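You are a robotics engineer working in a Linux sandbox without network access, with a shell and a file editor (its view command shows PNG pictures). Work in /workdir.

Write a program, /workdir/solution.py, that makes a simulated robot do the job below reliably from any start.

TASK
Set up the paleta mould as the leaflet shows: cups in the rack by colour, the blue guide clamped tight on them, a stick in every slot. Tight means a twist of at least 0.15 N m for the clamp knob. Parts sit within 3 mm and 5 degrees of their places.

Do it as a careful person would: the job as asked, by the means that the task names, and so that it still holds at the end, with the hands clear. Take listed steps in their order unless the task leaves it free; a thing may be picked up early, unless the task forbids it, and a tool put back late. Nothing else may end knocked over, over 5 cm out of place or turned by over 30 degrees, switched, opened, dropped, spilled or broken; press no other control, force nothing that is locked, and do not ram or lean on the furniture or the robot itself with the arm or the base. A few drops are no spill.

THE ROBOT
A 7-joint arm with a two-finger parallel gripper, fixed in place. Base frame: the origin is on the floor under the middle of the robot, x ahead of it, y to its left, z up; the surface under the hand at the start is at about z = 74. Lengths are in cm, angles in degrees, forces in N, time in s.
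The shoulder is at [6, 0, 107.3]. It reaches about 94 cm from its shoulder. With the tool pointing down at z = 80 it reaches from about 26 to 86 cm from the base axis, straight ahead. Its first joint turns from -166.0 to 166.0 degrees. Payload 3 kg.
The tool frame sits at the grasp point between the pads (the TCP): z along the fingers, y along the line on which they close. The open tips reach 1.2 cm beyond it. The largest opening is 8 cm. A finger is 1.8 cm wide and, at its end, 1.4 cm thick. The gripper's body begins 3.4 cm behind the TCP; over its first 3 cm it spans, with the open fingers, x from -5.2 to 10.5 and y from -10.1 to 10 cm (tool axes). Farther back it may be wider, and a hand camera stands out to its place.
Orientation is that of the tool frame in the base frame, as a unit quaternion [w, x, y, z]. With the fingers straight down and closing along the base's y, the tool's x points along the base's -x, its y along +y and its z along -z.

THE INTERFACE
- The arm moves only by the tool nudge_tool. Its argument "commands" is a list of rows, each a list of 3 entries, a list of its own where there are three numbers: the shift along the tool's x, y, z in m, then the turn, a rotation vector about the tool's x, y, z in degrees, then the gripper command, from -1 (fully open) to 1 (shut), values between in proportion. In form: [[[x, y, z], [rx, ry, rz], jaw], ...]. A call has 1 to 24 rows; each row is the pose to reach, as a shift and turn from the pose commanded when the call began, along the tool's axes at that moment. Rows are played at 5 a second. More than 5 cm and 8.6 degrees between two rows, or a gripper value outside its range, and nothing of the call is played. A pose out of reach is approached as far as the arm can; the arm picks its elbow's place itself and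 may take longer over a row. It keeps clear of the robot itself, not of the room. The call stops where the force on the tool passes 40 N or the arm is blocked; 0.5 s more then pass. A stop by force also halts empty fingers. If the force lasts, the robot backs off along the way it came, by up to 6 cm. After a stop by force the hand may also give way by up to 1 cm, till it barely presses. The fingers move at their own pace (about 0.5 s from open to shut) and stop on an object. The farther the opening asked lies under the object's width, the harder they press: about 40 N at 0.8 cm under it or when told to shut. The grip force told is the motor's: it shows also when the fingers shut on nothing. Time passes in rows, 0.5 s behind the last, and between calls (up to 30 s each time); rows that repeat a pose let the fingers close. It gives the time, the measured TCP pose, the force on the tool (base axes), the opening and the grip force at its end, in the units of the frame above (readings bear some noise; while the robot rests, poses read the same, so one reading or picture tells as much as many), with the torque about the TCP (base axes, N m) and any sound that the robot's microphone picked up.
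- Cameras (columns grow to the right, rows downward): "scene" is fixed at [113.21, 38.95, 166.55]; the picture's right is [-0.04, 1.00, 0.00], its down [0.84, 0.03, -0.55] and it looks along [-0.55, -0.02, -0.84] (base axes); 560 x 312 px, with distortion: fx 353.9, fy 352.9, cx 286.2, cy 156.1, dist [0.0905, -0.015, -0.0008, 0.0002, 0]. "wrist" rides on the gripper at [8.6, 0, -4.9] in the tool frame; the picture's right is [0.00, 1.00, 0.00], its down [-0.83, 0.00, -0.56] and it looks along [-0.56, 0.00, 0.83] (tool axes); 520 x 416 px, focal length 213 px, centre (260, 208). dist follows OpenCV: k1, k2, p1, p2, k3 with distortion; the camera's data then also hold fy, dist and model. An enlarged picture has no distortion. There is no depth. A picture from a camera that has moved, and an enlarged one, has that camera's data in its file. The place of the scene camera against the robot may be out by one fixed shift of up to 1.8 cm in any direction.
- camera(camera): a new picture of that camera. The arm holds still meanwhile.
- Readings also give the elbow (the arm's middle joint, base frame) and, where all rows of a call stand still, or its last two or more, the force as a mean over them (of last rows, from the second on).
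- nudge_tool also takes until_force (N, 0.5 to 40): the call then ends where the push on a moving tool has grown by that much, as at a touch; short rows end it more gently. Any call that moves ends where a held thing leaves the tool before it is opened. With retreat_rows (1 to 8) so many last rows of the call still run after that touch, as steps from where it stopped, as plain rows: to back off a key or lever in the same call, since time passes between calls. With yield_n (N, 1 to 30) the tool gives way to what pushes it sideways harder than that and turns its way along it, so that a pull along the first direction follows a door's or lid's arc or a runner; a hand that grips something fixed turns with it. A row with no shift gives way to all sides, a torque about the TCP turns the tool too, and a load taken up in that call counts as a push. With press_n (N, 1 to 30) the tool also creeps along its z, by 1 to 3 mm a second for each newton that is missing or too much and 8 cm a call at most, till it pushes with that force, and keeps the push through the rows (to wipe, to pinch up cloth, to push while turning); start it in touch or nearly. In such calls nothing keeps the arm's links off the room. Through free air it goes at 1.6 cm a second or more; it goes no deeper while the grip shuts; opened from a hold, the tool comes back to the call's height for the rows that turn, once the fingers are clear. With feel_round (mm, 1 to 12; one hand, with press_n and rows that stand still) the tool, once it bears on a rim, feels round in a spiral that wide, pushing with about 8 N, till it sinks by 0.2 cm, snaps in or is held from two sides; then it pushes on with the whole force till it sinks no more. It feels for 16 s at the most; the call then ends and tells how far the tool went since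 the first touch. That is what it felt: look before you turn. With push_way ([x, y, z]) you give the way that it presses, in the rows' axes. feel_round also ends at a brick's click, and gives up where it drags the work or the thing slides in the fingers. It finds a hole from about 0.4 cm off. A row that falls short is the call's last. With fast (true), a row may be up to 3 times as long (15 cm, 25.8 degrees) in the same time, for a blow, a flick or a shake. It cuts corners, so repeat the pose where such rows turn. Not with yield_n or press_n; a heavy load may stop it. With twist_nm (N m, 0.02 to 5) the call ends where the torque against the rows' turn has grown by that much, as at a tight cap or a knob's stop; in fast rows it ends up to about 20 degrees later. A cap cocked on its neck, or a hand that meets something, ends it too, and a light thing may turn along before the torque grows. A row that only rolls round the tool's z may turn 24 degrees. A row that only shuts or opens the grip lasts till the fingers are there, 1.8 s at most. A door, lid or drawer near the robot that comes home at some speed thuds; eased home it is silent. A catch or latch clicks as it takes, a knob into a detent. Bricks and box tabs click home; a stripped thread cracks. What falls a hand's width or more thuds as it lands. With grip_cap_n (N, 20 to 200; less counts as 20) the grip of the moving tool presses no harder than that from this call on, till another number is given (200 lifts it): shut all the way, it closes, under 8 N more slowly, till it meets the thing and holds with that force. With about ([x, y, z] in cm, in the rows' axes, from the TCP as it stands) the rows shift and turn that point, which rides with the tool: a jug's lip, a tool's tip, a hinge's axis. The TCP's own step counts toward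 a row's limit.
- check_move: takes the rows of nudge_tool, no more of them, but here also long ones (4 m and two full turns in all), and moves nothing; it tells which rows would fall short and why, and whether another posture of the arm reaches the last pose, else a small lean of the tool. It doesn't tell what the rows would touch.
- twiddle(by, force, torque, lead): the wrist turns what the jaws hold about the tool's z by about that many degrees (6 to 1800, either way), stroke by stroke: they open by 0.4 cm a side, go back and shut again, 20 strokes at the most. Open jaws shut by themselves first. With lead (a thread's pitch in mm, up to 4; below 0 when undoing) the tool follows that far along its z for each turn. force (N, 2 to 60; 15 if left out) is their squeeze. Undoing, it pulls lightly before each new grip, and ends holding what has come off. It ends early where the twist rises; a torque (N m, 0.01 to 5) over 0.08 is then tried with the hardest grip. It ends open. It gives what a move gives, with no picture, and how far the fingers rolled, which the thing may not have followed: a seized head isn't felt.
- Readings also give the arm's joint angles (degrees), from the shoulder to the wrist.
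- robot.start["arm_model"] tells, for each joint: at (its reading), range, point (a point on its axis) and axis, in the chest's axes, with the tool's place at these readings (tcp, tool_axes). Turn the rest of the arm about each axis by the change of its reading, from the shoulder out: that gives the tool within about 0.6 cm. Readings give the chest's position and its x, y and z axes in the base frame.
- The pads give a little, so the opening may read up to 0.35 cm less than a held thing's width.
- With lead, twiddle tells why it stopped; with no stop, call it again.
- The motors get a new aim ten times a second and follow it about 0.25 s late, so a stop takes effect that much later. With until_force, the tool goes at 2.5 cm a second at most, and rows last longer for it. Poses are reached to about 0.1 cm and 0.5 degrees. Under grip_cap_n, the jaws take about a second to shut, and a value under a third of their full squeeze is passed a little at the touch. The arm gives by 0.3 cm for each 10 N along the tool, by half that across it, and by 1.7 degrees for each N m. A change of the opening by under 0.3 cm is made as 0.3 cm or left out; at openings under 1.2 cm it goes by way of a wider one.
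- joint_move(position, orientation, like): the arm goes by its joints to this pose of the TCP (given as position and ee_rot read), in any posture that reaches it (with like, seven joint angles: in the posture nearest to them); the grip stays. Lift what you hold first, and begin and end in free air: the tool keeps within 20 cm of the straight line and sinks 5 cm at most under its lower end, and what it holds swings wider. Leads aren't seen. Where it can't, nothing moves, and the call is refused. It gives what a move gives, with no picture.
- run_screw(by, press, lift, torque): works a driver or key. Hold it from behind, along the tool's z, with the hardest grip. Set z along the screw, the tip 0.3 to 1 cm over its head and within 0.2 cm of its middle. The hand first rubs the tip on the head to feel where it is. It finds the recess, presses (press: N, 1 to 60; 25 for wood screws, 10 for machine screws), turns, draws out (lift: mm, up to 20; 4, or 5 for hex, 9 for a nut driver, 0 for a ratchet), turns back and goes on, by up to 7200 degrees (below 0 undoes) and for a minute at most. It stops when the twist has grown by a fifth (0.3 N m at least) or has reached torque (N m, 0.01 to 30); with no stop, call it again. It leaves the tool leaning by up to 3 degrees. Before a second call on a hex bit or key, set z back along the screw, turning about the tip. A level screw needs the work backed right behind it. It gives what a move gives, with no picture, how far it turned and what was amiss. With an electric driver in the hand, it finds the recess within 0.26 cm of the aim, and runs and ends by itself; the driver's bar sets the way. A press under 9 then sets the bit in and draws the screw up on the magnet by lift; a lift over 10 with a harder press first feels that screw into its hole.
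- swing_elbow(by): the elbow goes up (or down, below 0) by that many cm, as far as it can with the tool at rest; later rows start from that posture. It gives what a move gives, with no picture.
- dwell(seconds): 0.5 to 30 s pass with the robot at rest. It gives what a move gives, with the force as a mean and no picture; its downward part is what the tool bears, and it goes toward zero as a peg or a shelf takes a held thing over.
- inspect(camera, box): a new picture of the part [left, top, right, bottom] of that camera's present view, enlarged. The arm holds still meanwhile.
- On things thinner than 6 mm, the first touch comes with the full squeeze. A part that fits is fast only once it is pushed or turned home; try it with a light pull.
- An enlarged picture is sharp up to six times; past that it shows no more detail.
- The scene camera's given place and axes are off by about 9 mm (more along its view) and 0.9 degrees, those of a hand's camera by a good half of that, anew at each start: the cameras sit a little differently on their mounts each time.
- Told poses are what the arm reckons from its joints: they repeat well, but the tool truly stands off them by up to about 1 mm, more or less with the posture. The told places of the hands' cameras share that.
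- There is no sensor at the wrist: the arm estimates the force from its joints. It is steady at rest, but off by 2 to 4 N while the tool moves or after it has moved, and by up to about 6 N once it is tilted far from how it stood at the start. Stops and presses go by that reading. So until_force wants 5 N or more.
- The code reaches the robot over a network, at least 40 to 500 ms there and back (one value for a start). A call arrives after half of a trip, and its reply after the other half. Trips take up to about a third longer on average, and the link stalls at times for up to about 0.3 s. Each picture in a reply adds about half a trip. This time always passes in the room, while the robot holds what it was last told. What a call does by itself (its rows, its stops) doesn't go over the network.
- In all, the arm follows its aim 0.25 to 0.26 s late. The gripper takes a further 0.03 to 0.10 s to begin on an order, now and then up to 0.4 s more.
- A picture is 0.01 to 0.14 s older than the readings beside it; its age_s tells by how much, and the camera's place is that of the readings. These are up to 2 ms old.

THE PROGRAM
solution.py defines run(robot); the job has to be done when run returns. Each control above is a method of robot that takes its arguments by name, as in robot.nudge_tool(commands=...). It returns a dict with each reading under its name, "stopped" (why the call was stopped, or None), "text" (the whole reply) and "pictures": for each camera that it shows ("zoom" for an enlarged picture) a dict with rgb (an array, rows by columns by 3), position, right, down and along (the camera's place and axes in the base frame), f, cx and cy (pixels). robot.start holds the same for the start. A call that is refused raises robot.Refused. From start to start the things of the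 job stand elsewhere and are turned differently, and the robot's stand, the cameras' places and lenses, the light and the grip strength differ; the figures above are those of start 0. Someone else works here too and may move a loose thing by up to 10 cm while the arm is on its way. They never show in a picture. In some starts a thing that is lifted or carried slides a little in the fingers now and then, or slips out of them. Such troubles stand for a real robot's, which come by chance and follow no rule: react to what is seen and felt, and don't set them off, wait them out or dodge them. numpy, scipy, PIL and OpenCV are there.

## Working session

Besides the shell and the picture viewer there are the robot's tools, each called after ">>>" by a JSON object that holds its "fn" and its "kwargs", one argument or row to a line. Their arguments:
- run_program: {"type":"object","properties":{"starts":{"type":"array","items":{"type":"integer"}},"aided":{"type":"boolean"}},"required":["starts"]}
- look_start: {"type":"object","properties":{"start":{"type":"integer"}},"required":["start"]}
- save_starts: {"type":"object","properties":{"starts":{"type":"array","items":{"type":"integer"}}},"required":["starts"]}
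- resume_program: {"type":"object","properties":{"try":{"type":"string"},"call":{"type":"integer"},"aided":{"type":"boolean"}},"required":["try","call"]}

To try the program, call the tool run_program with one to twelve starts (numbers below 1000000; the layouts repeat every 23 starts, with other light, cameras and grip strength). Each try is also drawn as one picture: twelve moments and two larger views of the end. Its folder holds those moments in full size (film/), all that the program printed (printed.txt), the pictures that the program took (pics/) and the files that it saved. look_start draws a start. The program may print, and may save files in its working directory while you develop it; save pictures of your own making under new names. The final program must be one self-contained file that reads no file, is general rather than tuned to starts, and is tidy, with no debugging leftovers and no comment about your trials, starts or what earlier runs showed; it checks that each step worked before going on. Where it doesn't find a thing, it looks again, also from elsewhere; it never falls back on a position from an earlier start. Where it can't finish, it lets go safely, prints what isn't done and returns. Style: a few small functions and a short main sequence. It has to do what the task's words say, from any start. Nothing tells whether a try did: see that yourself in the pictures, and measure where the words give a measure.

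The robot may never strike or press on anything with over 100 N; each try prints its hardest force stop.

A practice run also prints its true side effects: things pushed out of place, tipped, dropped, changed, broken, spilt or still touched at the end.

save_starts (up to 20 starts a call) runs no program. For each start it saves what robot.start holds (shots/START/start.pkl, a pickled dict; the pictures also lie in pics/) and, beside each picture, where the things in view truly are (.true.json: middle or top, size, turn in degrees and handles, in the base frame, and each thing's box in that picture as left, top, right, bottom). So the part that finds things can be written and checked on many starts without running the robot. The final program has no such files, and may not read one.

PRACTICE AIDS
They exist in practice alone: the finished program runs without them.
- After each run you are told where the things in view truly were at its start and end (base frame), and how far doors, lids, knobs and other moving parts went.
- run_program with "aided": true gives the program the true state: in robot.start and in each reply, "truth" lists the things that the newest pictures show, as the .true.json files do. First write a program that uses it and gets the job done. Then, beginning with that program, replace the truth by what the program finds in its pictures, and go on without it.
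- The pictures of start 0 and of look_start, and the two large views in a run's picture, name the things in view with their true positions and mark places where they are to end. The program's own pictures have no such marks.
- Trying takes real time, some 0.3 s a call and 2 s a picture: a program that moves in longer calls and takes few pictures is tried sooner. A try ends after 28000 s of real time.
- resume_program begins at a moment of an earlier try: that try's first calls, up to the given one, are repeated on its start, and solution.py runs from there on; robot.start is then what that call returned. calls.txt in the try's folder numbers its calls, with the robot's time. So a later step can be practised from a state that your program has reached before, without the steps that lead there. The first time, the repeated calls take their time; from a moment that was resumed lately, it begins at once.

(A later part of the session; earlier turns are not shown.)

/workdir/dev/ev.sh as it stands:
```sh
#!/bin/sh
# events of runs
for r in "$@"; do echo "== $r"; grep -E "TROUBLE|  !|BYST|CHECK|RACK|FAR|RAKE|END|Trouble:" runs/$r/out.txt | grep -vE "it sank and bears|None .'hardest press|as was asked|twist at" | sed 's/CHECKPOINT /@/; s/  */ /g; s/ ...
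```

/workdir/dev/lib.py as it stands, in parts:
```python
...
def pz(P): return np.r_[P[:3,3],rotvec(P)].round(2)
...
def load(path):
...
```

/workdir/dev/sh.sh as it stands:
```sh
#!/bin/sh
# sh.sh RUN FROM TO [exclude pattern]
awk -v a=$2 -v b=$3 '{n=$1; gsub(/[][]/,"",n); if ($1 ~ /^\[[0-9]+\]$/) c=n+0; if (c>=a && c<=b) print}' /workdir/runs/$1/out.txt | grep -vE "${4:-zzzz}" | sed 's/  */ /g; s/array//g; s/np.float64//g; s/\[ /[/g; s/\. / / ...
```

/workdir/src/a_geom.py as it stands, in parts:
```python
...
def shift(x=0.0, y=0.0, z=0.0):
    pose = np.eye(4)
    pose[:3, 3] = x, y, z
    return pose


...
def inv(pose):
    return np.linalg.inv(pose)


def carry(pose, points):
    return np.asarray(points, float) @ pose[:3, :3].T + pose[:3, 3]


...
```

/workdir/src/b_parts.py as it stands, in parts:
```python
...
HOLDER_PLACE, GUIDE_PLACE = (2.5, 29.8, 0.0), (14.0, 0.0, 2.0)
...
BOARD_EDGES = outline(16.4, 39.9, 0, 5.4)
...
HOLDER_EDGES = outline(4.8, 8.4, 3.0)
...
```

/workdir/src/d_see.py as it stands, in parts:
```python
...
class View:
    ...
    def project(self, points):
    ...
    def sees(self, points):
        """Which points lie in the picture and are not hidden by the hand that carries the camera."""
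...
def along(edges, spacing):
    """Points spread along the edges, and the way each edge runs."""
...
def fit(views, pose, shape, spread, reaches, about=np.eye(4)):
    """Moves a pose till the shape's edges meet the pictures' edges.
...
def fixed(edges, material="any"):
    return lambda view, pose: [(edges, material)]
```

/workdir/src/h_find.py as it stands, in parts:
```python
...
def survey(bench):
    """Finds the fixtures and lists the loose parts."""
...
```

>>> {"fn": "run_program", "kwargs": {
  "starts": [8,2,13,20,12,1],
  "aided": true
}}

```text
start 8: the program ran to its end; ended at 1909 s after 1108 calls; force stops 0; side effects: none; picture: runs/040_start8/film.png
truly, at the start (base frame, cm): red paleta cup middle [68.1, 27.4, 79.6], turned 138.0 degrees; paleta stick middle [35.2, 67.1, 80.9], turned 135.0 degrees; red paleta cup middle [79.1, 33.1, 79.6], turned -165.0 degrees; paleta stick middle [31.0, 62.8, 80.9], turned 135.0 degrees; yellow paleta cup middle [62.6, 29.8, 79.6], turned -127.0 degrees; paleta stick middle [32.3, 70.0, 80.9], turned 135.0 degrees; yellow paleta cup middle [73.6, 43.1, 79.6], turned 84.0 degrees; paleta stick middle [28.0, 65.8, 80.9], turned 135.0 degrees; green paleta cup middle [80.9, 40.7, 79.6], turned -11.0 degrees; paleta stick middle [29.3, 73.0, 80.9], turned 135.0 degrees; green paleta cup middle [66.0, 19.8, 79.6], turned -178.0 degrees; paleta stick middle [25.1, 68.8, 80.9], turned 135.0 degrees; purple paleta cup middle [70.5, 33.4, 79.6], turned 74.0 degrees; paleta stick middle [26.3, 76.0, 80.9], turned 135.0 degrees; purple paleta cup middle [76.4, 20.8, 79.6], turned 79.0 degrees; paleta stick middle [22.1, 71.7, 80.9], turned 135.0 degrees
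truly, at the end (base frame, cm): red paleta cup middle [56.5, 41.9, 80.1], turned 135.0 degrees; paleta stick middle [48.3, 42.6, 81.8], turned 135.0 degrees; paleta stick middle [52.7, 38.2, 81.8], turned 135.0 degrees; yellow paleta cup middle [52.1, 46.3, 80.1], turned -45.0 degrees; paleta stick middle [47.6, 50.6, 81.8], turned 135.0 degrees; yellow paleta cup middle [48.5, 42.5, 80.1], turned 135.0 degrees; paleta stick middle [52.1, 46.2, 81.8], turned 135.0 degrees; green paleta cup middle [44.1, 46.9, 80.1], turned -45.0 degrees; paleta stick middle [56.4, 41.9, 81.8], turned 135.0 degrees; green paleta cup middle [47.7, 50.6, 80.1], turned -45.0 degrees; paleta stick middle [43.4, 55.0, 81.8], turned 135.0 degrees; purple paleta cup middle [43.3, 55.0, 80.1], turned 135.0 degrees; paleta stick middle [44.0, 46.9, 81.8], turned 135.0 degrees; purple paleta cup middle [39.6, 51.3, 80.1], turned 135.0 degrees; paleta stick middle [39.6, 51.4, 81.8], turned 135.0 degrees; stick guide middle [48.0, 46.6, 86.1], turned 135.0 degrees

start 2: the program ran to its end; ended at 2183 s after 1095 calls; force stops 0; side effects: none; picture: runs/040_start2/film.png
truly, at the start (base frame, cm): red paleta cup middle [66.5, 19.2, 79.6], turned -148.0 degrees; paleta stick middle [35.2, 60.0, 80.9], turned 135.0 degrees; red paleta cup middle [89.7, 13.4, 76.4], turned -49.0 degrees; paleta stick middle [31.0, 55.8, 80.9], turned 135.0 degrees; yellow paleta cup middle [59.0, 20.6, 79.6], turned 2.0 degrees; paleta stick middle [32.3, 63.0, 80.9], turned 135.0 degrees; yellow paleta cup middle [79.2, 34.8, 79.6], turned -57.0 degrees; paleta stick middle [28.0, 58.7, 80.9], turned 135.0 degrees; green paleta cup middle [81.6, 23.6, 79.6], turned 139.0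 degrees; paleta stick middle [29.3, 65.9, 80.9], turned 135.0 degrees; green paleta cup middle [73.5, 10.1, 79.6], turned -84.0 degrees; paleta stick middle [25.1, 61.7, 80.9], turned 135.0 degrees; purple paleta cup middle [68.5, 29.8, 79.6], turned -158.0 degrees; paleta stick middle [26.3, 68.9, 80.9], turned 135.0 degrees; purple paleta cup middle [78.6, 16.5, 79.6], turned 64.0 degrees; paleta stick middle [22.1, 64.7, 80.9], turned 135.0 degrees
truly, at the end (base frame, cm): red paleta cup middle [52.8, 31.1, 80.1], turned -45.0 degrees; paleta stick middle [56.6, 34.7, 81.8], turned 135.0 degrees; red paleta cup middle [56.4, 34.8, 80.1], turned 135.0 degrees; paleta stick middle [48.5, 35.5, 81.8], turned 135.0 degrees; yellow paleta cup middle [52.0, 39.2, 80.1], turned 135.0 degrees; paleta stick middle [39.7, 44.2, 81.8], turned 135.0 degrees; yellow paleta cup middle [48.4, 35.5, 80.1], turned 135.0 degrees; paleta stick middle [52.2, 39.1, 81.8], turned 135.0 degrees; green paleta cup middle [47.7, 43.5, 80.1], turned 135.0 degrees; paleta stick middle [43.4, 47.8, 81.8], turned 135.0 degrees; green paleta cup middle [43.9, 39.9, 80.1], turned -45.0 degrees; paleta stick middle [44.1, 39.8, 81.8], turned 135.0 degrees; purple paleta cup middle [43.2, 47.9, 80.1], turned -45.0 degrees; paleta stick middle [47.8, 43.6, 81.8], turned 135.0 degrees; purple paleta cup middle [39.5, 44.3, 80.1], turned 135.0 degrees; paleta stick middle [52.9, 31.1, 81.8], turned 135.0 degrees

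start 13: the program ran to its end; ended at 1998 s after 1221 calls; force stops 0; side effects: none; picture: runs/040_start13/film.png
truly, at the start (base frame, cm): red paleta cup middle [73.8, 25.9, 79.6], turned 162.0 degrees; paleta stick middle [35.3, 67.1, 80.9], turned 135.0 degrees; red paleta cup middle [85.4, 35.3, 79.6], turned 102.0 degrees; paleta stick middle [31.0, 62.8, 80.9], turned 135.0 degrees; yellow paleta cup middle [54.6, 25.3, 79.6], turned -31.0 degrees; paleta stick middle [32.3, 70.0, 80.9], turned 135.0 degrees; yellow paleta cup middle [69.7, 40.6, 79.6], turned 135.0 degrees; paleta stick middle [28.0, 65.8, 80.9], turned 135.0 degrees; green paleta cup middle [74.8, 43.1, 79.6], turned 81.0 degrees; paleta stick middle [29.3, 73.0, 80.9], turned 135.0 degrees; green paleta cup middle [79.2, 12.8, 75.1], turned 44.0 degrees; paleta stick middle [25.1, 68.8, 80.9], turned 135.0 degrees; purple paleta cup middle [64.4, 35.3, 79.6], turned 135.0 degrees; paleta stick middle [26.4, 76.0, 80.9], turned 135.0 degrees; purple paleta cup middle [80.1, 22.3, 79.6], turned 59.0 degrees; paleta stick middle [22.1, 71.7, 80.9], turned 135.0 degrees
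truly, at the end (base frame, cm): red paleta cup middle [56.4, 41.8, 80.1], turned 135.0 degrees; paleta stick middle [56.5, 41.7, 81.8], turned 135.0 degrees; red paleta cup middle [52.8, 38.1, 80.1], turned -45.0 degrees; paleta stick middle [52.2, 46.0, 81.8], turned 135.0 degrees; yellow paleta cup middle [52.1, 46.2, 80.1], turned -45.0 degrees; paleta stick middle [47.8, 50.5, 81.8], turned 135.0 degrees; yellow paleta cup middle [48.4, 42.5, 80.1], turned 135.0 degrees; paleta stick middle [48.5, 42.5, 81.8], turned 135.0 degrees; green paleta cup middle [47.8, 50.5, 80.1], turned 135.0 degrees; paleta stick middle [43.4, 54.9, 81.8], turned 135.0 degrees; green paleta cup middle [44.1, 47.0, 80.1], turned 135.0 degrees; paleta stick middle [44.1, 46.8, 81.8], turned 135.0 degrees; purple paleta cup middle [43.3, 55.0, 80.1], turned 134.0 degrees; paleta stick middle [39.7, 51.2, 81.8], turned 135.0 degrees; purple paleta cup middle [39.6, 51.3, 80.1], turned 135.0 degrees; paleta stick middle [52.9, 38.0, 81.8], turned 135.0 degrees

start 20: the program ran to its end; ended at 4499 s after 2670 calls; force stops 0; side effects: none; picture: runs/040_start20/film.png
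truly, at the start (base frame, cm): red paleta cup middle [69.3, 13.8, 79.6], turned -46.0 degrees; paleta stick middle [38.8, 56.5, 80.9], turned 135.0 degrees; red paleta cup middle [85.7, 24.9, 79.6], turned -136.0 degrees; paleta stick middle [34.6, 52.2, 80.9], turned 135.0 degrees; yellow paleta cup middle [61.0, 15.6, 79.6], turned 132.0 degrees; paleta stick middle [35.8, 59.4, 80.9], turned 135.0 degrees; yellow paleta cup middle [73.2, 30.0, 79.6], turned 135.0 degrees; paleta stick middle [31.6, 55.2, 80.9], turned 135.0 degrees; green paleta cup middle [81.7, 28.2, 79.6], turned 14.0 degrees; paleta stick middle [32.9, 62.4, 80.9], turned 135.0 degrees; green paleta cup middle [69.9, 4.4, 79.6], turned -141.0 degrees; paleta stick middle [28.6, 58.2, 80.9], turned 135.0 degrees; purple paleta cup middle [67.9, 24.7, 79.6], turned 135.0 degrees; paleta stick middle [29.9, 65.4, 80.9], turned 135.0 degrees; purple paleta cup middle [80.7, 11.4, 79.6], turned -132.0 degrees; paleta stick middle [25.6, 61.1, 80.9], turned 135.0 degrees
truly, at the end (base frame, cm): red paleta cup middle [69.3, 13.8, 79.6], turned -46.0 degrees; paleta stick middle [38.8, 56.5, 80.9], turned 135.0 degrees; red paleta cup middle [85.7, 24.9, 79.6], turned -136.0 degrees; paleta stick middle [34.6, 52.2, 80.9], turned 135.0 degrees; yellow paleta cup middle [61.0, 15.6, 79.6], turned 132.0 degrees; paleta stick middle [35.8, 59.4, 80.9], turned 135.0 degrees; yellow paleta cup middle [73.2, 30.0, 79.6], turned 135.0 degrees; paleta stick middle [31.6, 55.2, 80.9], turned 135.0 degrees; green paleta cup middle [81.7, 28.2, 79.6], turned 14.0 degrees; paleta stick middle [32.9, 62.4, 80.9], turned 135.0 degrees; green paleta cup middle [69.9, 4.4, 79.6], turned -141.0 degrees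; paleta stick middle [28.6, 58.2, 80.9], turned 135.0 degrees; purple paleta cup middle [67.9, 24.7, 79.6], turned 135.0 degrees; paleta stick middle [29.9, 65.4, 80.9], turned 135.0 degrees; purple paleta cup middle [80.7, 11.4, 79.6], turned -132.0 degrees; paleta stick middle [25.6, 61.1, 80.9], turned 135.0 degrees
EXC Trouble('a step did not come to its end')

start 12: the program ran to its end; ended at 2476 s after 1236 calls; force stops 0; side effects: none; picture: runs/040_start12/film.png
truly, at the start (base frame, cm): red paleta cup middle [60.5, -18.5, 79.6], turned 90.0 degrees; paleta stick middle [62.3, 32.5, 80.9], turned 90.0 degrees; red paleta cup middle [71.7, -37.9, 75.1], turned -2.0 degrees; paleta stick middle [56.3, 32.5, 80.9], turned 90.0 degrees; yellow paleta cup middle [53.3, -13.5, 79.6], turned 122.0 degrees; paleta stick middle [62.3, 36.7, 80.9], turned 90.0 degrees; yellow paleta cup middle [75.7, -16.2, 79.6], turned -148.0 degrees; paleta stick middle [56.3, 36.7, 80.9], turned 90.0 degrees; green paleta cup middle [76.5, -22.7, 79.6], turned -176.0 degrees; paleta stick middle [62.3, 40.9, 80.9], turned 90.0 degrees; green paleta cup middle [48.3, -29.1, 79.6], turned -106.0 degrees; paleta stick middle [56.3, 40.9, 80.9], turned 90.0 degrees; purple paleta cup middle [65.7, -12.0, 79.6], turned -66.0 degrees; paleta stick middle [62.3, 45.1, 80.9], turned 90.0 degrees; purple paleta cup middle [57.9, -26.3, 79.6], turned 75.0 degrees; paleta stick middle [56.3, 45.1, 80.9], turned 90.0 degrees
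truly, at the end (base frame, cm): red paleta cup middle [59.5, -0.2, 80.1], turned 91.0 degrees; paleta stick middle [54.2, 12.3, 81.8], turned 90.0 degrees; red paleta cup middle [54.3, -0.2, 80.1], turned 90.0 degrees; paleta stick middle [54.2, 18.4, 81.8], turned 91.0 degrees; yellow paleta cup middle [59.5, 6.1, 80.1], turned 90.0 degrees; paleta stick middle [59.4, 12.4, 81.8], turned 90.0 degrees; yellow paleta cup middle [54.2, 6.0, 80.1], turned -90.0 degrees; green paleta cup middle [59.5, 12.3, 80.1], turned -90.0 degrees; paleta stick middle [59.5, 6.1, 81.8], turned 90.0 degrees; green paleta cup middle [54.3, 12.2, 80.1], turned -90.0 degrees; paleta stick middle [59.3, 18.5, 81.8], turned 90.0 degrees; purple paleta cup middle [54.3, 18.4, 80.1], turned -90.0 degrees; paleta stick middle [54.3, 6.1, 81.8], turned 91.0 degrees; purple paleta cup middle [59.5, 18.5, 80.1], turned 90.0 degrees; stick guide middle [56.8, 9.2, 86.1], turned 90.0 degrees; clamp knob middle [56.8, 23.3, 86.4], turned 120.0 degrees

start 1: the program ran to its end; ended at 3196 s after 1613 calls; force stops 0; side effects: none; picture: runs/040_start1/film.png
truly, at the start (base frame, cm): red paleta cup middle [60.7, -22.5, 79.6], turned -31.0 degrees; paleta stick middle [62.3, 27.5, 80.9], turned 90.0 degrees; red paleta cup middle [73.0, -34.9, 79.6], turned -136.0 degrees; paleta stick middle [56.3, 27.5, 80.9], turned 90.0 degrees; yellow paleta cup middle [49.6, -17.8, 79.6], turned -135.0 degrees; paleta stick middle [62.3, 31.7, 80.9], turned 90.0 degrees; yellow paleta cup middle [67.9, -17.8, 79.6], turned 161.0 degrees; paleta stick middle [56.3, 31.7, 80.9], turned 90.0 degrees; green paleta cup middle [74.1, -22.7, 79.6], turned 99.0 degrees; paleta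 stick middle [62.3, 35.9, 80.9], turned 90.0 degrees; green paleta cup middle [54.6, -29.5, 79.6], turned -178.0 degrees; paleta stick middle [56.3, 35.9, 80.9], turned 90.0 degrees; purple paleta cup middle [60.5, -15.5, 79.6], turned 90.0 degrees; paleta stick middle [62.3, 40.1, 80.9], turned 90.0 degrees; purple paleta cup middle [60.4, -32.4, 79.6], turned 90.0 degrees; paleta stick middle [56.3, 40.1, 80.9], turned 90.0 degrees
truly, at the end (base frame, cm): paleta stick middle [62.3, 27.5, 80.9], turned 90.0 degrees; red paleta cup middle [59.6, -5.2, 80.1], turned -90.0 degrees; paleta stick middle [56.3, 27.5, 80.9], turned 90.0 degrees; yellow paleta cup middle [59.5, 1.1, 80.1], turned -90.0 degrees; paleta stick middle [62.3, 31.7, 80.9], turned 90.0 degrees; yellow paleta cup middle [54.3, 1.1, 80.1], turned -90.0 degrees; paleta stick middle [56.3, 31.7, 80.9], turned 90.0 degrees; paleta stick middle [62.3, 35.9, 80.9], turned 90.0 degrees; green paleta cup middle [59.4, 7.3, 80.1], turned -90.0 degrees; paleta stick middle [56.3, 35.9, 80.9], turned 90.0 degrees; purple paleta cup middle [54.2, 13.5, 80.1], turned 91.0 degrees; paleta stick middle [62.3, 40.1, 80.9], turned 90.0 degrees; purple paleta cup middle [59.5, 13.5, 80.1], turned 90.0 degrees; paleta stick middle [56.3, 40.1, 80.9], turned 90.0 degrees; stick guide middle [57.0, 4.2, 86.1], turned 91.0 degrees; clamp knob middle [56.8, 18.4, 86.4], turned -55.0 degrees
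EXC Lost('a stick was not found')
```

```bash
cd /workdir && W=100 dev/ev.sh 040_start8 040_start2 040_start13 040_start12 040_start1; W=100 dev/ev.sh 040_start20 | head -14
```

```text
== 040_start8
 [36] @survey
[47] FAR knob [ 21.38 -2.69 -0.07 0. 0. -44.93] 1.54 1.54 3.22
[96] FAR knob [24.27 8.28 0.07 -5.78 89.87 5.78] inf inf None
[96] RAKE knob 4.21 [24.27 8.28 0.07 -5.78 89.87 5.78] [ 27.11 11.02 -0.01 17.08 -23.51 -106.05] [-2
[149] FAR knob [ 22.37 3.4 0.06 13.37 89.28 -13.37] 4.98 inf None
[149] RAKE knob 2.71 [ 22.37 3.4 0.06 13.37 89.28 -13.37] [ 25.07 5.84 -0.39 11.62 -12.04 -91.42] [-
[200] FAR knob [22.41 1.29 0.04 4.82 89.91 -4.82] 3.3 inf None [237] @gather [561] @cups [587] @guide [704] @knobs [929] @sticks
[1108] END cpu 306.76 MB 535
== 040_start2
 [35] @survey
[72] FAR knob [23. 35.16 0.12 -0.16 90. 0.16] inf inf None
[72] RAKE knob 3.61 [23. 35.16 0.12 -0.16 90. 0.16] [ 25.34 38.13 0.03 20.33 -18.3 -82.56] [ 1.93 -1
[124] FAR knob [25.15 17.14 0.11 -5.04 89.9 5.04] 2.48 2.48 None [158] @gather [453] @cups [477] @guide [656] @knobs [879] @sticks
[1095] END cpu 196.63 MB 554
== 040_start13
 [37] @survey
[49] FAR knob [ 20.45 12.78 -0.04 0. 0. -50.97] 1.96 1.96 2.03
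[100] FAR knob [ 18.53 21.34 -0.02 0. 0. -42.54] 2.33 2.33 2.21 [100] @gather
[115] ! nudge_tool t=194.8 stopped in row 9: the held thing left the tool; the commanded pose is now
[115] TROUBLE a move was stopped: stopped in row 9: the held thing left the tool; the commanded pose
[414] ! nudge_tool t=584.7 stopped in row 4: the held thing left the tool; the commanded pose is now
[414] TROUBLE a move was stopped: stopped in row 4: the held thing left the tool; the commanded pose [652] @cups [676] @guide [804] @knobs [1016] @sticks
[1221] END cpu 191.08 MB 557
== 040_start12
 [43] @survey
[66] FAR knob [23.17 25.88 -1.15 0. 0. 0.04] 1.14 1.14 2.05 [100] @gather
[113] ! nudge_tool t=235.1 stopped in row 5: the held thing left the tool [53.29, -13.43, 86.49] [-1
[113] TROUBLE the yellow cup is not in the hand [ -3.73 -22.44 11.29 87.87 156.83 -0.18] 1.17
[520] ! nudge_tool t=930.1 stopped in row 5: the held thing left the tool [62.47, -37.78, 81.82] [-4
[520] TROUBLE a move was stopped: stopped in row 5: the held thing left the tool; the commanded pose [599] @cups [623] @guide [764] @knobs
[966] ! nudge_tool t=2003.9 stopped in row 5: the held thing left the tool [62.21, 40.58, 89.71] [34
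[966] TROUBLE the stick is not in the hand [ 5.64 31.36 14.51 -125.88 126.88 -2.33] 0.0 [1041] @sticks
[1236] END cpu 183.77 MB 570
== 040_start1
 [31] @survey [53] @gather [294] @cups [333] @guide [441] @knobs
[891] TROUBLE a stick was not found [ -3.24 31.5 20.55 84.8 155.9 -2.64] 4.16(x3) [1613] @fail
== 040_start20
 [31] @survey
[56] FAR knob [ 25.86 26.33 0.79 165.44 -70.93 -0. ] 2.58 2.58 None
[92] FAR knob [-17.76 47.85 0.85 164.49 -73.1 -0. ] 0.46 0.46 None
[124] FAR knob [-18.02 47.96 0.86 170.85 -56.65 -0. ] 0.41 0.41 None
[158] FAR knob [-18.01 48.01 0.85 165.95 -69.72 -0. ] 0.93 0.93 None
[189] FAR knob [-18.04 48.02 0.84 168.35 -63.69 -0. ] 0.88 0.88 None
[222] FAR knob [-18.13 47.97 0.85 169.86 -59.57 -0. ] 0.39 0.39 None
[253] FAR knob [-18. 47.99 0.85 166.4 -68.63 -0. ] 0.59 0.59 None
[286] FAR knob [-17.68 48.33 0.86 171.96 -53.21 -0. ] 0.4 0.4 None
[318] FAR knob [-17.97 48.07 0.86 167.84 -65.04 -0. ] 0.93 0.93 None
[350] FAR knob [-18. 48.03 0.85 160.2 -82.08 -0. ] 0.39 0.39 None
[382] FAR knob [-17.99 48.04 0.85 170.96 -56.34 -0. ] 0.41 0.41 None
[417] FAR knob [-18.05 47.99 0.84 171.86 -53.5 -0. ] 0.42 0.42 None
```

```bash
cd /workdir && sed -n 1,25p dev/o35.py | head -30; W=170 dev/sh.sh 040_start20 56 125 "lower|links|sight|close"; W=150 dev/sh.sh 040_start1 441 900 "lower|links|sight|close" | cut -c1-130 | awk 'NR<=45'
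```

```text
import sys,re; sys.path.insert(0,'/workdir/dev')
from lib import *
import lib
K={k.name:k for k in (CUP,KNOB,GUIDE,STICK)}
def bench_cp(run,name):
    D=pickle.load(open(f'runs/{run}/{name}.cp','rb'))
    arm=Arm.__new__(Arm); arm.__dict__.update(D['arm']); arm.linkage=Linkage(D['start'])
    b=Bench.__new__(Bench); b.__dict__.update(D['bench']); b.arm,b.held,b.hold,b.things=arm,None,None,[]
    b.board=D['bench'].get('board',b.rack)
    for d in D['things']:
        t=Thing(K[d['kind']],d['material']); old=d.pop('done',None); t.__dict__.update(d,kind=K[d['kind']]); b.things.append(t)
        if old: t.seat=min(t.kind.seats,key=lambda s:apart(b.rack@s,t.pose))
    return b
if __name__=='__main__':
  lib.note=lambda *a:print('   ',*[round(x,2) if isinstance(x,float) else x for x in a])
  for run in sys.argv[1:]:
    b=bench_cp(run,'survey'); L=load(f'runs/{run}/log.pkl'); print(run)
    knobs=b.all(KNOB)
    for k in knobs: k.pose=None
    for k in knobs+[Thing(KNOB,'knob')]: seek(b,k,L['wide'][-9:-3],carry(b.board,(15,18,0)),32)
[56] seek knob 7 0.88 [25.92 26.29 0.79 165.44 -70.91 -0 ]
[56] FAR knob [25.86 26.33 0.79 165.44 -70.93 -0 ] 2.58 2.58 None
[63] hover knob 0.9 [0.09 0 0 0 -0 3.13]
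[66] grip 2.76 [-0.03 0.03 -0.01 0.18 -0.07 -0.09] [57.9 81 0.6 39.2 -2.5 38 -175.5]
[69] load knob 0.9 0.4 [-0.07 0.01 0.16 -0.23 1.01 -0.08] 2.76
[92] seek knob 7 0.89 [-17.71 47.8 0.85 164.49 -73.09 -0 ]
[92] FAR knob [-17.76 47.85 0.85 164.49 -73.1 -0 ] 0.46 0.46 None
[98] hover knob 0.89 [0.16 -0.07 0 0 -0 2.78]
[101] grip 2.64 [-0.04 -0 -0.01 -0.14 -0.29 0.38] [89.5 35.5 1 119.8 -1.2 25 -126.2]
[104] load knob 0.88 0.53 [-0 -0 -0.05 -0.01 2.6 0.02] 2.64
[124] seek knob 7 0.9 [-17.96 47.91 0.86 170.86 -56.64 -0 ]
[124] FAR knob [-18.02 47.96 0.86 170.85 -56.65 -0 ] 0.41 0.41 None
[441] CHECKPOINT knobs
[457] pocket 0.39 [-0.03 -0.3 -0 0.17 -1.59 1.4 ]
[457] pocket 0.2 [0.36 0.1 -0 -0.21 -1.52 -0.27]
[457] pocket 0.32 [-0.02 -0.39 -0.01 0.37 -1.34 1.01]
[457] pocket 0.19 [0.05 -0.04 0 0.71 -2.21 0.02]
[457] pocket 0.37 [0.05 -0.27 0.01 1.09 -2.04 -0.58]
[457] pocket 0.19 [0.22 -0.31 -0 -1 0.63 0.07]
[457] pocket 0.35 [0.06 0.2 0.01 0.91 -1.66 0.27]
[457] pocket 0.2 [0.25 0.16 -0 0.93 0.26 0.14]
[471] pocket 0.38 [0 -0.28 -0 0.09 -1.78 0.92]
[471] pocket 0.2 [0.35 0.1 -0.01 -0.39 -1.35 -0.23]
[471] pocket 0.45 [0.07 -0.43 -0.01 0.03 -1.72 1.18]
[471] pocket 0.21 [0.04 -0.03 -0 0.72 -2.14 0.07]
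[471] pocket 0.42 [0.08 -0.29 -0.01 0.78 -2.39 0.38]
[471] pocket 0.19 [0.21 -0.33 -0 -1 0.55 0.04]
[471] pocket 0.35 [0.07 0.19 0 0.56 -1.8 0.46]
[471] pocket 0.2 [0.18 -0.16 -0 -0.85 0.46 0.12]
[486] pocket 0.37 [0 -0.29 -0 0.03 -1.79 0.27]
[486] pocket 0.21 [0.37 0.11 -0 -0.2 -1.51 -0.27]
[486] pocket 0.45 [0.07 -0.43 -0.01 0.07 -1.78 0.54]
[486] pocket 0.19 [0.05 -0.03 0 0.85 -2.24 0.02]
[486] pocket 0.38 [0.08 -0.25 0.01 1.14 -2.34 0.4 ]
[486] pocket 0.19 [0.24 -0.3 -0 -0.89 0.59 0.2 ]
[486] pocket 0.34 [0.06 0.17 0 0.51 -1.83 0.12]
[486] pocket 0.2 [-0.12 -0.19 -0 0.76 -2.1 -0.12]
[486] seek stick 10 0.36 [3.31 28.36 11.25 167.94 17.05 34.14]
[510] seek stick 7 0.46 [-2.41 32.96 0.08 85.61 0.14 0.24]
[510] seek stick 20 0.44 [-1.78 38.2 2.87 69.25 68.82 -69.71]
[535] seek stick 7 0.46 [-2 26.37 -1.15 0.28 -127.09 -127.22]
[535] seek stick 20 0.42 [5.61 15.56 -0.12 69.6 -69.36 -68.99]
[559] seek stick 7 0.41 [-5.88 15.62 0.22 71.18 70.08 67.69]
[559] seek stick 20 0.54 [10.4 9.8 1.18 1.22 93.53 -0.54]
[583] seek stick 7 0.46 [18.61 9.24 0.29 68.8 -69.2 -69.69]
[583] seek stick 20 0.45 [7.52 34.51 0.98 70.45 69.93 -68.89]
[602] seek stick 62 0.66 [-3.66 -1.88 9.57 89.09 0.34 0.34]
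[644] seek stick 7 0.42 [-3.93 -12.58 9.73 0.29 -127.27 -127.03]
[644] seek stick 20 0.59 [2.68 -3.12 1.63 0.03 -0.15 -0.09]
[701] seek stick 7 0.45 [5.21 -13.22 5.36 -69.99 69.97 68.99]
[701] seek stick 20 0.53 [-3.4 -15.5 8.91 145.27 53.01 62.74]
[723] seek stick 7 0.41 [5.44 -15.79 0.31 70.53 -71.38 -68.76]
[723] seek stick 20 0.46 [2.62 -3.08 1.26 -0.03 -0.1 -0.06]
[767] seek stick 7 0.46 [6.03 -11.46 0.22 0.76 -128.42 -125.45]
[767] seek stick 20 0.54 [10.32 -10.23 1.34 -0.55 96.73 0.22]
[790] seek stick 62 0.47 [7.89 9.79 0.07 0.12 90.82 -0.13]
[818] seek stick 7 0.31 [7.43 8.47 0.34 63.82 77.68 77.27]
```

```bash
cd /workdir && cat dev/o45.py; grep -h pocket runs/040_start{8,2,13,12}/out.txt | awk '{printf "%s ", $3} END{print ""}'; grep -h "board" runs/040_start1/out.txt | head -1 | tr -s ' '; python3 dev/o45.py 040_start1 pockets 600 457
```

```text
import cv2,sys,pickle,numpy as np
run,key=sys.argv[1:3]; L=pickle.load(open(f'/workdir/runs/{run}/log.pkl','rb'))
ns=[int(x) for x in sys.argv[4:]]; w=int(sys.argv[3]); V=[v for v in L[key] if not ns or v['n'] in ns]
def tile(v):
    im=np.ascontiguousarray(np.clip(v['rgb'],0,255).astype(np.uint8)[...,::-1]); h=w*4//5; s=min(w/im.shape[1],h/im.shape[0]); im=cv2.resize(im,None,fx=s,fy=s,interpolation=cv2.INTER_AREA)
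    o=np.zeros((h,w,3),np.uint8); o[:im.shape[0],:im.shape[1]]=im[:h,:w]; cv2.putText(o,str(v['n']),(3,12),0,0.4,(0,255,255),1); return o
T=[tile(v) for v in V]; c=1200//w; T+=[T[0]*0]*(-len(T)%c)
cv2.imwrite('/workdir/v/a.png',np.vstack([np.hstack(T[i:i+c]) for i in range(0,len(T),c)]))
0.62 0.67 0.58 0.66 0.56 0.64 0.59 0.68 0.15 0.07 0.13 0.06 0.14 0.07 0.14 0.08 0.57 0.62 0.62 0.6 0.61 0.58 0.63 0.6 0.14 0.07 0.13 0.07 0.14 0.08 0.15 0.08 0.69 0.69 0.64 0.65 0.69 0.64 0.7 0.69 0.14 0.08 0.13 0.08 0.12 0.08 0.12 0.07 0.57 0.68 0.64 0.68 0.68 0.69 0.7 0.71 0.16 0.08 0.17 0.08 0.14 0.66 0.16 0.68 0.15 0.08 0.16 0.08 0.15 0.09 0.17 0.09 
[31] board [56.98 5.75 75.2 0. 0. -0.12] rack [-0.03 -1.79 0. 0. 0. -0.02] 0.69 skew [-0.05 -0.41 -0.4 0.22 0.05 -0.52] leaflet [-14.04 -34.54 -1.2 0. 0. -2.32] holder [ 2.46 29.51 0. 0. 0. -0.02]
```

View /workdir/v/a.png

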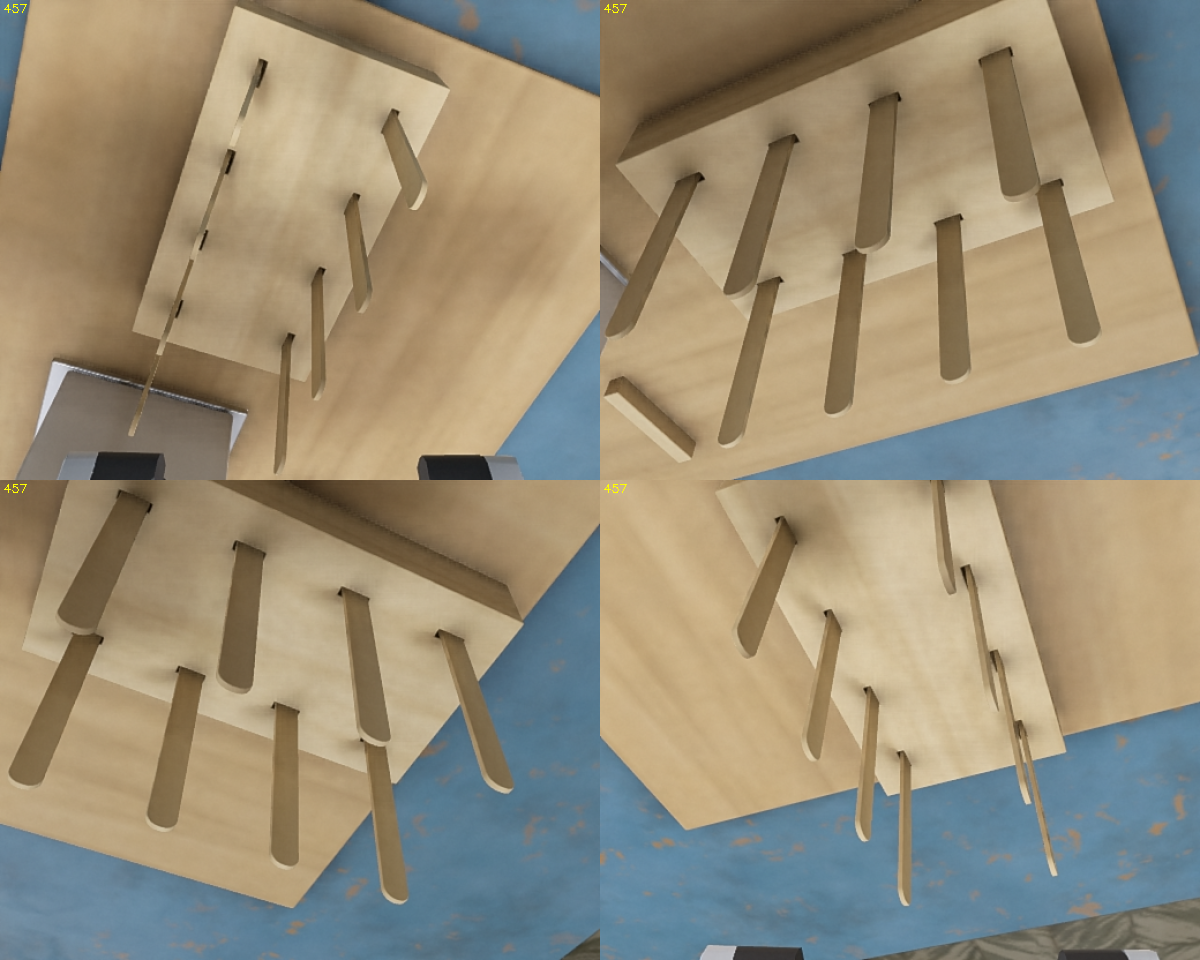

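```bash
cd /workdir && cat dev/lib.py | head -40; grep -h "^\[[0-9]*\] board" runs/0[23]*/out.txt runs/04*/out.txt | tr -s ' ' | sed 's/\[ /[/g' | awk '{print $1,$3,$4,$8,"rack",$10,$11,$15,$16,"holder",$(NF-5),$(NF-4),$NF}' | sort -u -k2,3 | head -40
cat > /tmp/o.py <<'EOF'
import sys; sys.path.insert(0,'/workdir/dev')
from lib import *
L=load('runs/040_start1/log.pkl')
T=[]
for v in L['wide'][4:9]+L['scene'][:1]:
    im=np.ascontiguousarray(v.rgb[...,::-1]).astype(np.uint8)
    for P,E,c in ((L['board'],BOARD_EDGES,(0,0,255)),(L['holder'],HOLDER_EDGES,(0,255,0))):
        p,_=along(E,1.0); p=carry(P,p)
        for q in v.project(p[v.sees(p)]): cv2.circle(im,(int(q[0]),int(q[1])),1,c,-1)
    T.append(cv2.resize(im,(400,320),interpolation=cv2.INTER_AREA))
cv2.imwrite('v/a.png',np.vstack([np.hstack(T[:3]),np.hstack(T[3:])]))
EOF
python3 /tmp/o.py
```

```text
import glob, pickle, json, sys, numpy as np, cv2
np.set_printoptions(suppress=True,linewidth=170,precision=2)
for f in sorted(glob.glob('/workdir/src/[a-y]_*.py')): exec(compile(open(f).read(),f,'exec'))
sys.path.insert(0,'/workdir/dev')
import shots
class Still:
    def __init__(s,n): s.start=shots.start(n)
def true_rack(n):
    o,U,V=shots.board(n); return level(o+[0,0,75.2],heading(V))
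def draw(im,view,pose,edges,c=(255,0,255),k=1):
    for e in (view.project(carry(pose,edges))+.5)*k-.5:
        if np.abs(e).max()<5000: cv2.line(im,tuple((e[0]*16).astype(int)),tuple((e[1]*16).astype(int)),c,1,cv2.LINE_AA,4)
def big(view,k=1): return cv2.resize(view.rgb,None,fx=k,fy=k,interpolation=cv2.INTER_CUBIC if k>=1 else cv2.INTER_AREA)
def save(ims,cols,name='a'):
    h=max(i.shape[0] for i in ims); w=max(i.shape[1] for i in ims)
    ims=[np.pad(i,((0,h-i.shape[0]),(0,w-i.shape[1]),(0,0))) for i in ims]
    while len(ims)%cols: ims.append(np.zeros_like(ims[0]))
    cv2.imwrite(f'/workdir/v/{name}.png',np.vstack([np.hstack(ims[i:i+cols]) for i in range(0,len(ims),cols)])[...,::-1])
def pz(P): return np.r_[P[:3,3],rotvec(P)].round(2)
def note(*a): print(*a)
def load(path):
    L=pickle.load(open(path,'rb'))
    class A: pass
    arm=A(); arm.skew=L['skew']; arm.gain=L['gain']; arm.mounts=L['mounts']
    def mk(d):
        v=View.__new__(View); v.__dict__.update(d); v.arm=arm; v.tints={}; return v
    for k,x in list(L.items()):
        if isinstance(x,list) and x and isinstance(x[0],dict) and 'rgb' in x[0]: L[k]=[mk(d) for d in x]
    L['arm']=arm
    return L
def pics(run,arm,pat='*_wrist'):
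    """Views from a try's pics folder (tool pose from the mount)."""
    out=[]
    mount=np.mean(arm.mounts,0); mount[:3,:3]=Rotation.from_matrix(mount[:3,:3]).as_matrix()
    for f in sorted(glob.glob(f'/workdir/runs/{run}/pics/{pat}.json')):
        p=json.load(open(f)); p=p.get('camera',p) if isinstance(p.get('camera'),dict) else p
        p['rgb']=cv2.imread(f[:-4]+'png')[...,::-1].copy()
        arm.pose=camera_pose(p)@inv(mount); arm.width=getattr(arm,'width',2.5)
        v=View(arm,'scene' if 'scene' in f else 'wrist',p); v.name=f.split('/')[-1][:-5]; out.append(v)
    return out
[28] [41.3 46.52 44.92] rack [-0.05 0.27 0.1 ] holder [2.46 29.94 -0.04]
[33] [44.56 43.01 44.98] rack [-0.02 0.08 -0.05] 0.71 holder [2.47 29.75 -0.12]
[36] [44.56 43.02 45. rack rack [-0.04 0. 0.01] holder [2.46 29.73 -0.12]
[34] [44.57 42.98 44.93] rack [-0.02 0.09 0.01] 0.68 holder [2.47 29.77 -0.13]
[28] [44.57 43.01 45.01] rack [-0.02 0.08 -0.03] 0.69 holder [2.46 29.74 -0.11]
[28] [44.65 43.09 44.92] rack [-0.05 0.12 0.03] 0.69 holder [2.41 29.82 0.04]
[34] [44.67 43.09 44.97] rack [-0.04 0.12 0.06] 0.7 holder [2.42 29.81 0.07]
[36] [48.02 46.6 44.9 rack rack [-0. 0. -0.01] holder 29.61 0. ]
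[29] [48.04 46.58 45. rack rack [-0.01 0. 0.09] holder [2.45 29.7 0.33]
[35] [48.04 46.63 44.9 rack rack [-0.02 0. -0.01] holder 29.7 0. ]
[36] [48.06 46.6 44.9 rack rack [-0.02 0. -0.02] holder [2.44 29.62 -0.02]
[36] [48.08 46.58 44.94] rack [-0.01 0. -0.01] 0.7 holder [2.44 29.73 0.11]
[34] [48.31 39.44 44.9 rack rack [-0.03 0. 0.14] holder [2.41 29.9 0.04]
[35] [48.31 39.46 44.87] rack [-0.05 0.2 0.09] 0.7 holder [2.4 29.74 0.03]
[37] [48.31 46.52 44.93] rack [-0.06 0.13 0.07] 0.72 holder [2.44 29.83 0.01]
[35] [48.33 39.44 44.89] rack [-0.04 0.23 0.09] 0.73 holder [2.41 29.91 0.04]
[30] [48.33 46.51 44.89] rack [-0.04 0.16 0.02] 0.71 holder [2.44 29.9 0.03]
[30] [5.85 57.07 89.83] rack [-0.09 -0.13 0.14] 0.6 holder [2.38 29.55 0.11]
[31] [51.66 36.01 44.97] rack [-0.06 0.05 -0.01] 0.66 holder [2.42 29.68 -0.02]
[27] [51.69 36. 44.99] rack [-0.07 0.08 -0.09] 0.66 holder [2.42 29.7 -0.13]
[31] [51.85 35.94 44.96] rack [-0.02 0.26 0.04] 0.83 holder [2.48 29.96 0.02]
[31] [56.98 5.75 -0.12] rack [-0.03 -1.79 -0.02] 0.69 holder [2.46 29.51 -0.02]
[43] [57.06 8.99 -0.06] rack [-0.02 0.02 0.02] 0.69 holder [2.46 29.68 -0.05]
[26] [57.08 9.05 -0.06] rack [-0.03 -0.07 0.03] 0.72 holder [2.44 29.59 -0.03]
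```

View /workdir/v/a.png

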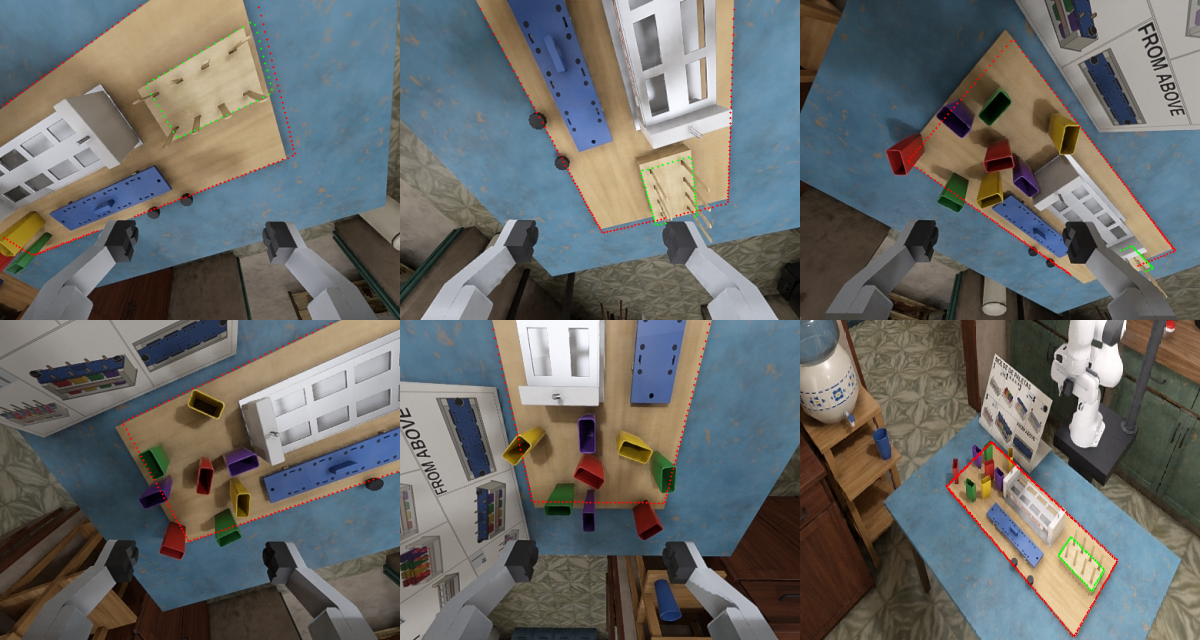

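```bash
cd /workdir && python3 - <<'EOF'
import json,glob,collections
c=collections.Counter()
for f in glob.glob('shots/*/pics/*.true.json')+glob.glob('shots/*/*.true.json'):
    d=json.load(open(f)); d=d if isinstance(d,list) else d.get('things',d)
    for t in d: c[t.get('name')]+=1
print(c)
EOF
cat > /tmp/o.py <<'EOF'
import sys; sys.path.insert(0,'/workdir/dev')
from lib import *
import time
for run in ['040_start1','040_start8','040_start12','040_start2','040_start20']:
    L=load(f'runs/{run}/log.pkl'); V=L['wide'][-9:]; rack=pickle.load(open(f'runs/{run}/survey.cp','rb'))['bench']['rack']
    t=time.time(); out=[]
    for dy in (-6,-4,-2,0,2,4,6):
        p,s=fit(V,rack@shift(0.5,dy),fixed(BOARD_EDGES,'warm'),(2,2,0,0,0,2),(3,1.5,0.8,0.4,0.2)); out.append((round(s,2),pz(inv(rack)@p)[1]))
    print(run,'board',[(float(a),float(b)) for a,b in out],round(time.time()-t,1)); out=[]
    for dy in (-2,-1,0,1,2):
        p,s=fit(V,rack@shift(*HOLDER_PLACE)@shift(0,dy),fixed(HOLDER_EDGES),(1,1,0,0,0,2),(0.8,0.4,0.2)); out.append((round(s,2),pz(inv(rack)@p)[1]))
    print('  holder',[(float(a),float(b)) for a,b in out]); out=[]
    if 'pockets' in L:
      for dy in (-2,-1,0,1,2):
        p,s=fit(L['pockets'][:4],rack@shift(*HOLDER_PLACE)@shift(0,dy),fixed(HOLDER_EDGES),(1,1,0,0,0,2),(0.8,0.4,0.2,0.1)); out.append((round(s,2),pz(inv(rack)@p)[1]))
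      print('  close',[(float(a),float(b)) for a,b in out])
EOF
python3 /tmp/o.py
```

```text
Counter({'paleta stick': 682, 'red paleta cup': 172, 'yellow paleta cup': 172, 'green paleta cup': 172, 'purple paleta cup': 172, 'clamp knob': 4, 'stick guide': 2})
040_start1 board [(0.5199999809265137, -6.02), (0.5400000214576721, -1.68), (0.6399999856948853, -0.18), (0.6399999856948853, -0.18), (0.6399999856948853, -0.18), (0.5400000214576721, 2.86), (0.5299999713897705, 6.82)] 1.1
  holder [(0.5400000214576721, 27.85), (0.7799999713897705, 29.64), (0.7699999809265137, 29.65), (0.6000000238418579, 30.66), (0.5600000023841858, 31.48)]
  close [(0.3100000023841858, 27.95), (0.30000001192092896, 29.59), (0.4699999988079071, 29.77), (0.3499999940395355, 31.29), (0.33000001311302185, 31.73)]
040_start8 board [(0.5099999904632568, -5.36), (0.5199999809265137, -3.75), (0.6200000047683716, 0.07), (0.6100000143051147, 0.07), (0.6100000143051147, 0.07), (0.5299999713897705, 2.91), (0.5099999904632568, 6.29)] 0.9
  holder [(0.4699999988079071, 27.77), (0.5699999928474426, 28.62), (0.6299999952316284, 29.68), (0.6100000143051147, 30.23), (0.5299999713897705, 31.4)]
  close [(0.3100000023841858, 28.21), (0.30000001192092896, 29.13), (0.41999998688697815, 29.76), (0.3400000035762787, 31.07), (0.3199999928474426, 31.28)]
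040_start12 board [(0.4699999988079071, -5.96), (0.47999998927116394, -1.93), (0.5699999928474426, -0.02), (0.5699999928474426, -0.02), (0.5699999928474426, -0.02), (0.47999998927116394, 2.94), (0.47999998927116394, 6.33)] 0.9
  holder [(0.5899999737739563, 27.56), (0.6499999761581421, 28.45), (0.7900000214576721, 29.66), (0.6499999761581421, 30.53), (0.6100000143051147, 31.48)]
  close [(0.5099999904632568, 28.26), (0.49000000953674316, 28.72), (0.6700000166893005, 29.85), (0.5299999713897705, 31.14), (0.5199999809265137, 31.37)]
040_start2 board [(0.44999998807907104, -6.33), (0.550000011920929, -0.42), (0.5799999833106995, -0.23), (0.5899999737739563, -0.23), (0.5899999737739563, -0.23), (0.5, 2.68), (0.49000000953674316, 5.79)] 0.9
  holder [(0.550000011920929, 27.7), (0.6299999952316284, 29.11), (0.7400000095367432, 29.66), (0.5799999833106995, 30.48), (0.550000011920929, 31.48)]
  close [(0.3199999928474426, 28.24), (0.3199999928474426, 28.99), (0.46000000834465027, 29.78), (0.36000001430511475, 31.07), (0.3400000035762787, 31.34)]
040_start20 board [(0.5099999904632568, -5.56), (0.5400000214576721, -1.25), (0.6499999761581421, -0.05), (0.6499999761581421, -0.05), (0.6499999761581421, -0.05), (0.5600000023841858, 2.83), (0.550000011920929, 4.98)] 1.0
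  holder [(0.5600000023841858, 27.52), (0.6000000238418579, 28.95), (0.7900000214576721, 29.63), (0.6100000143051147, 30.54), (0.5699999928474426, 31.45)]
```

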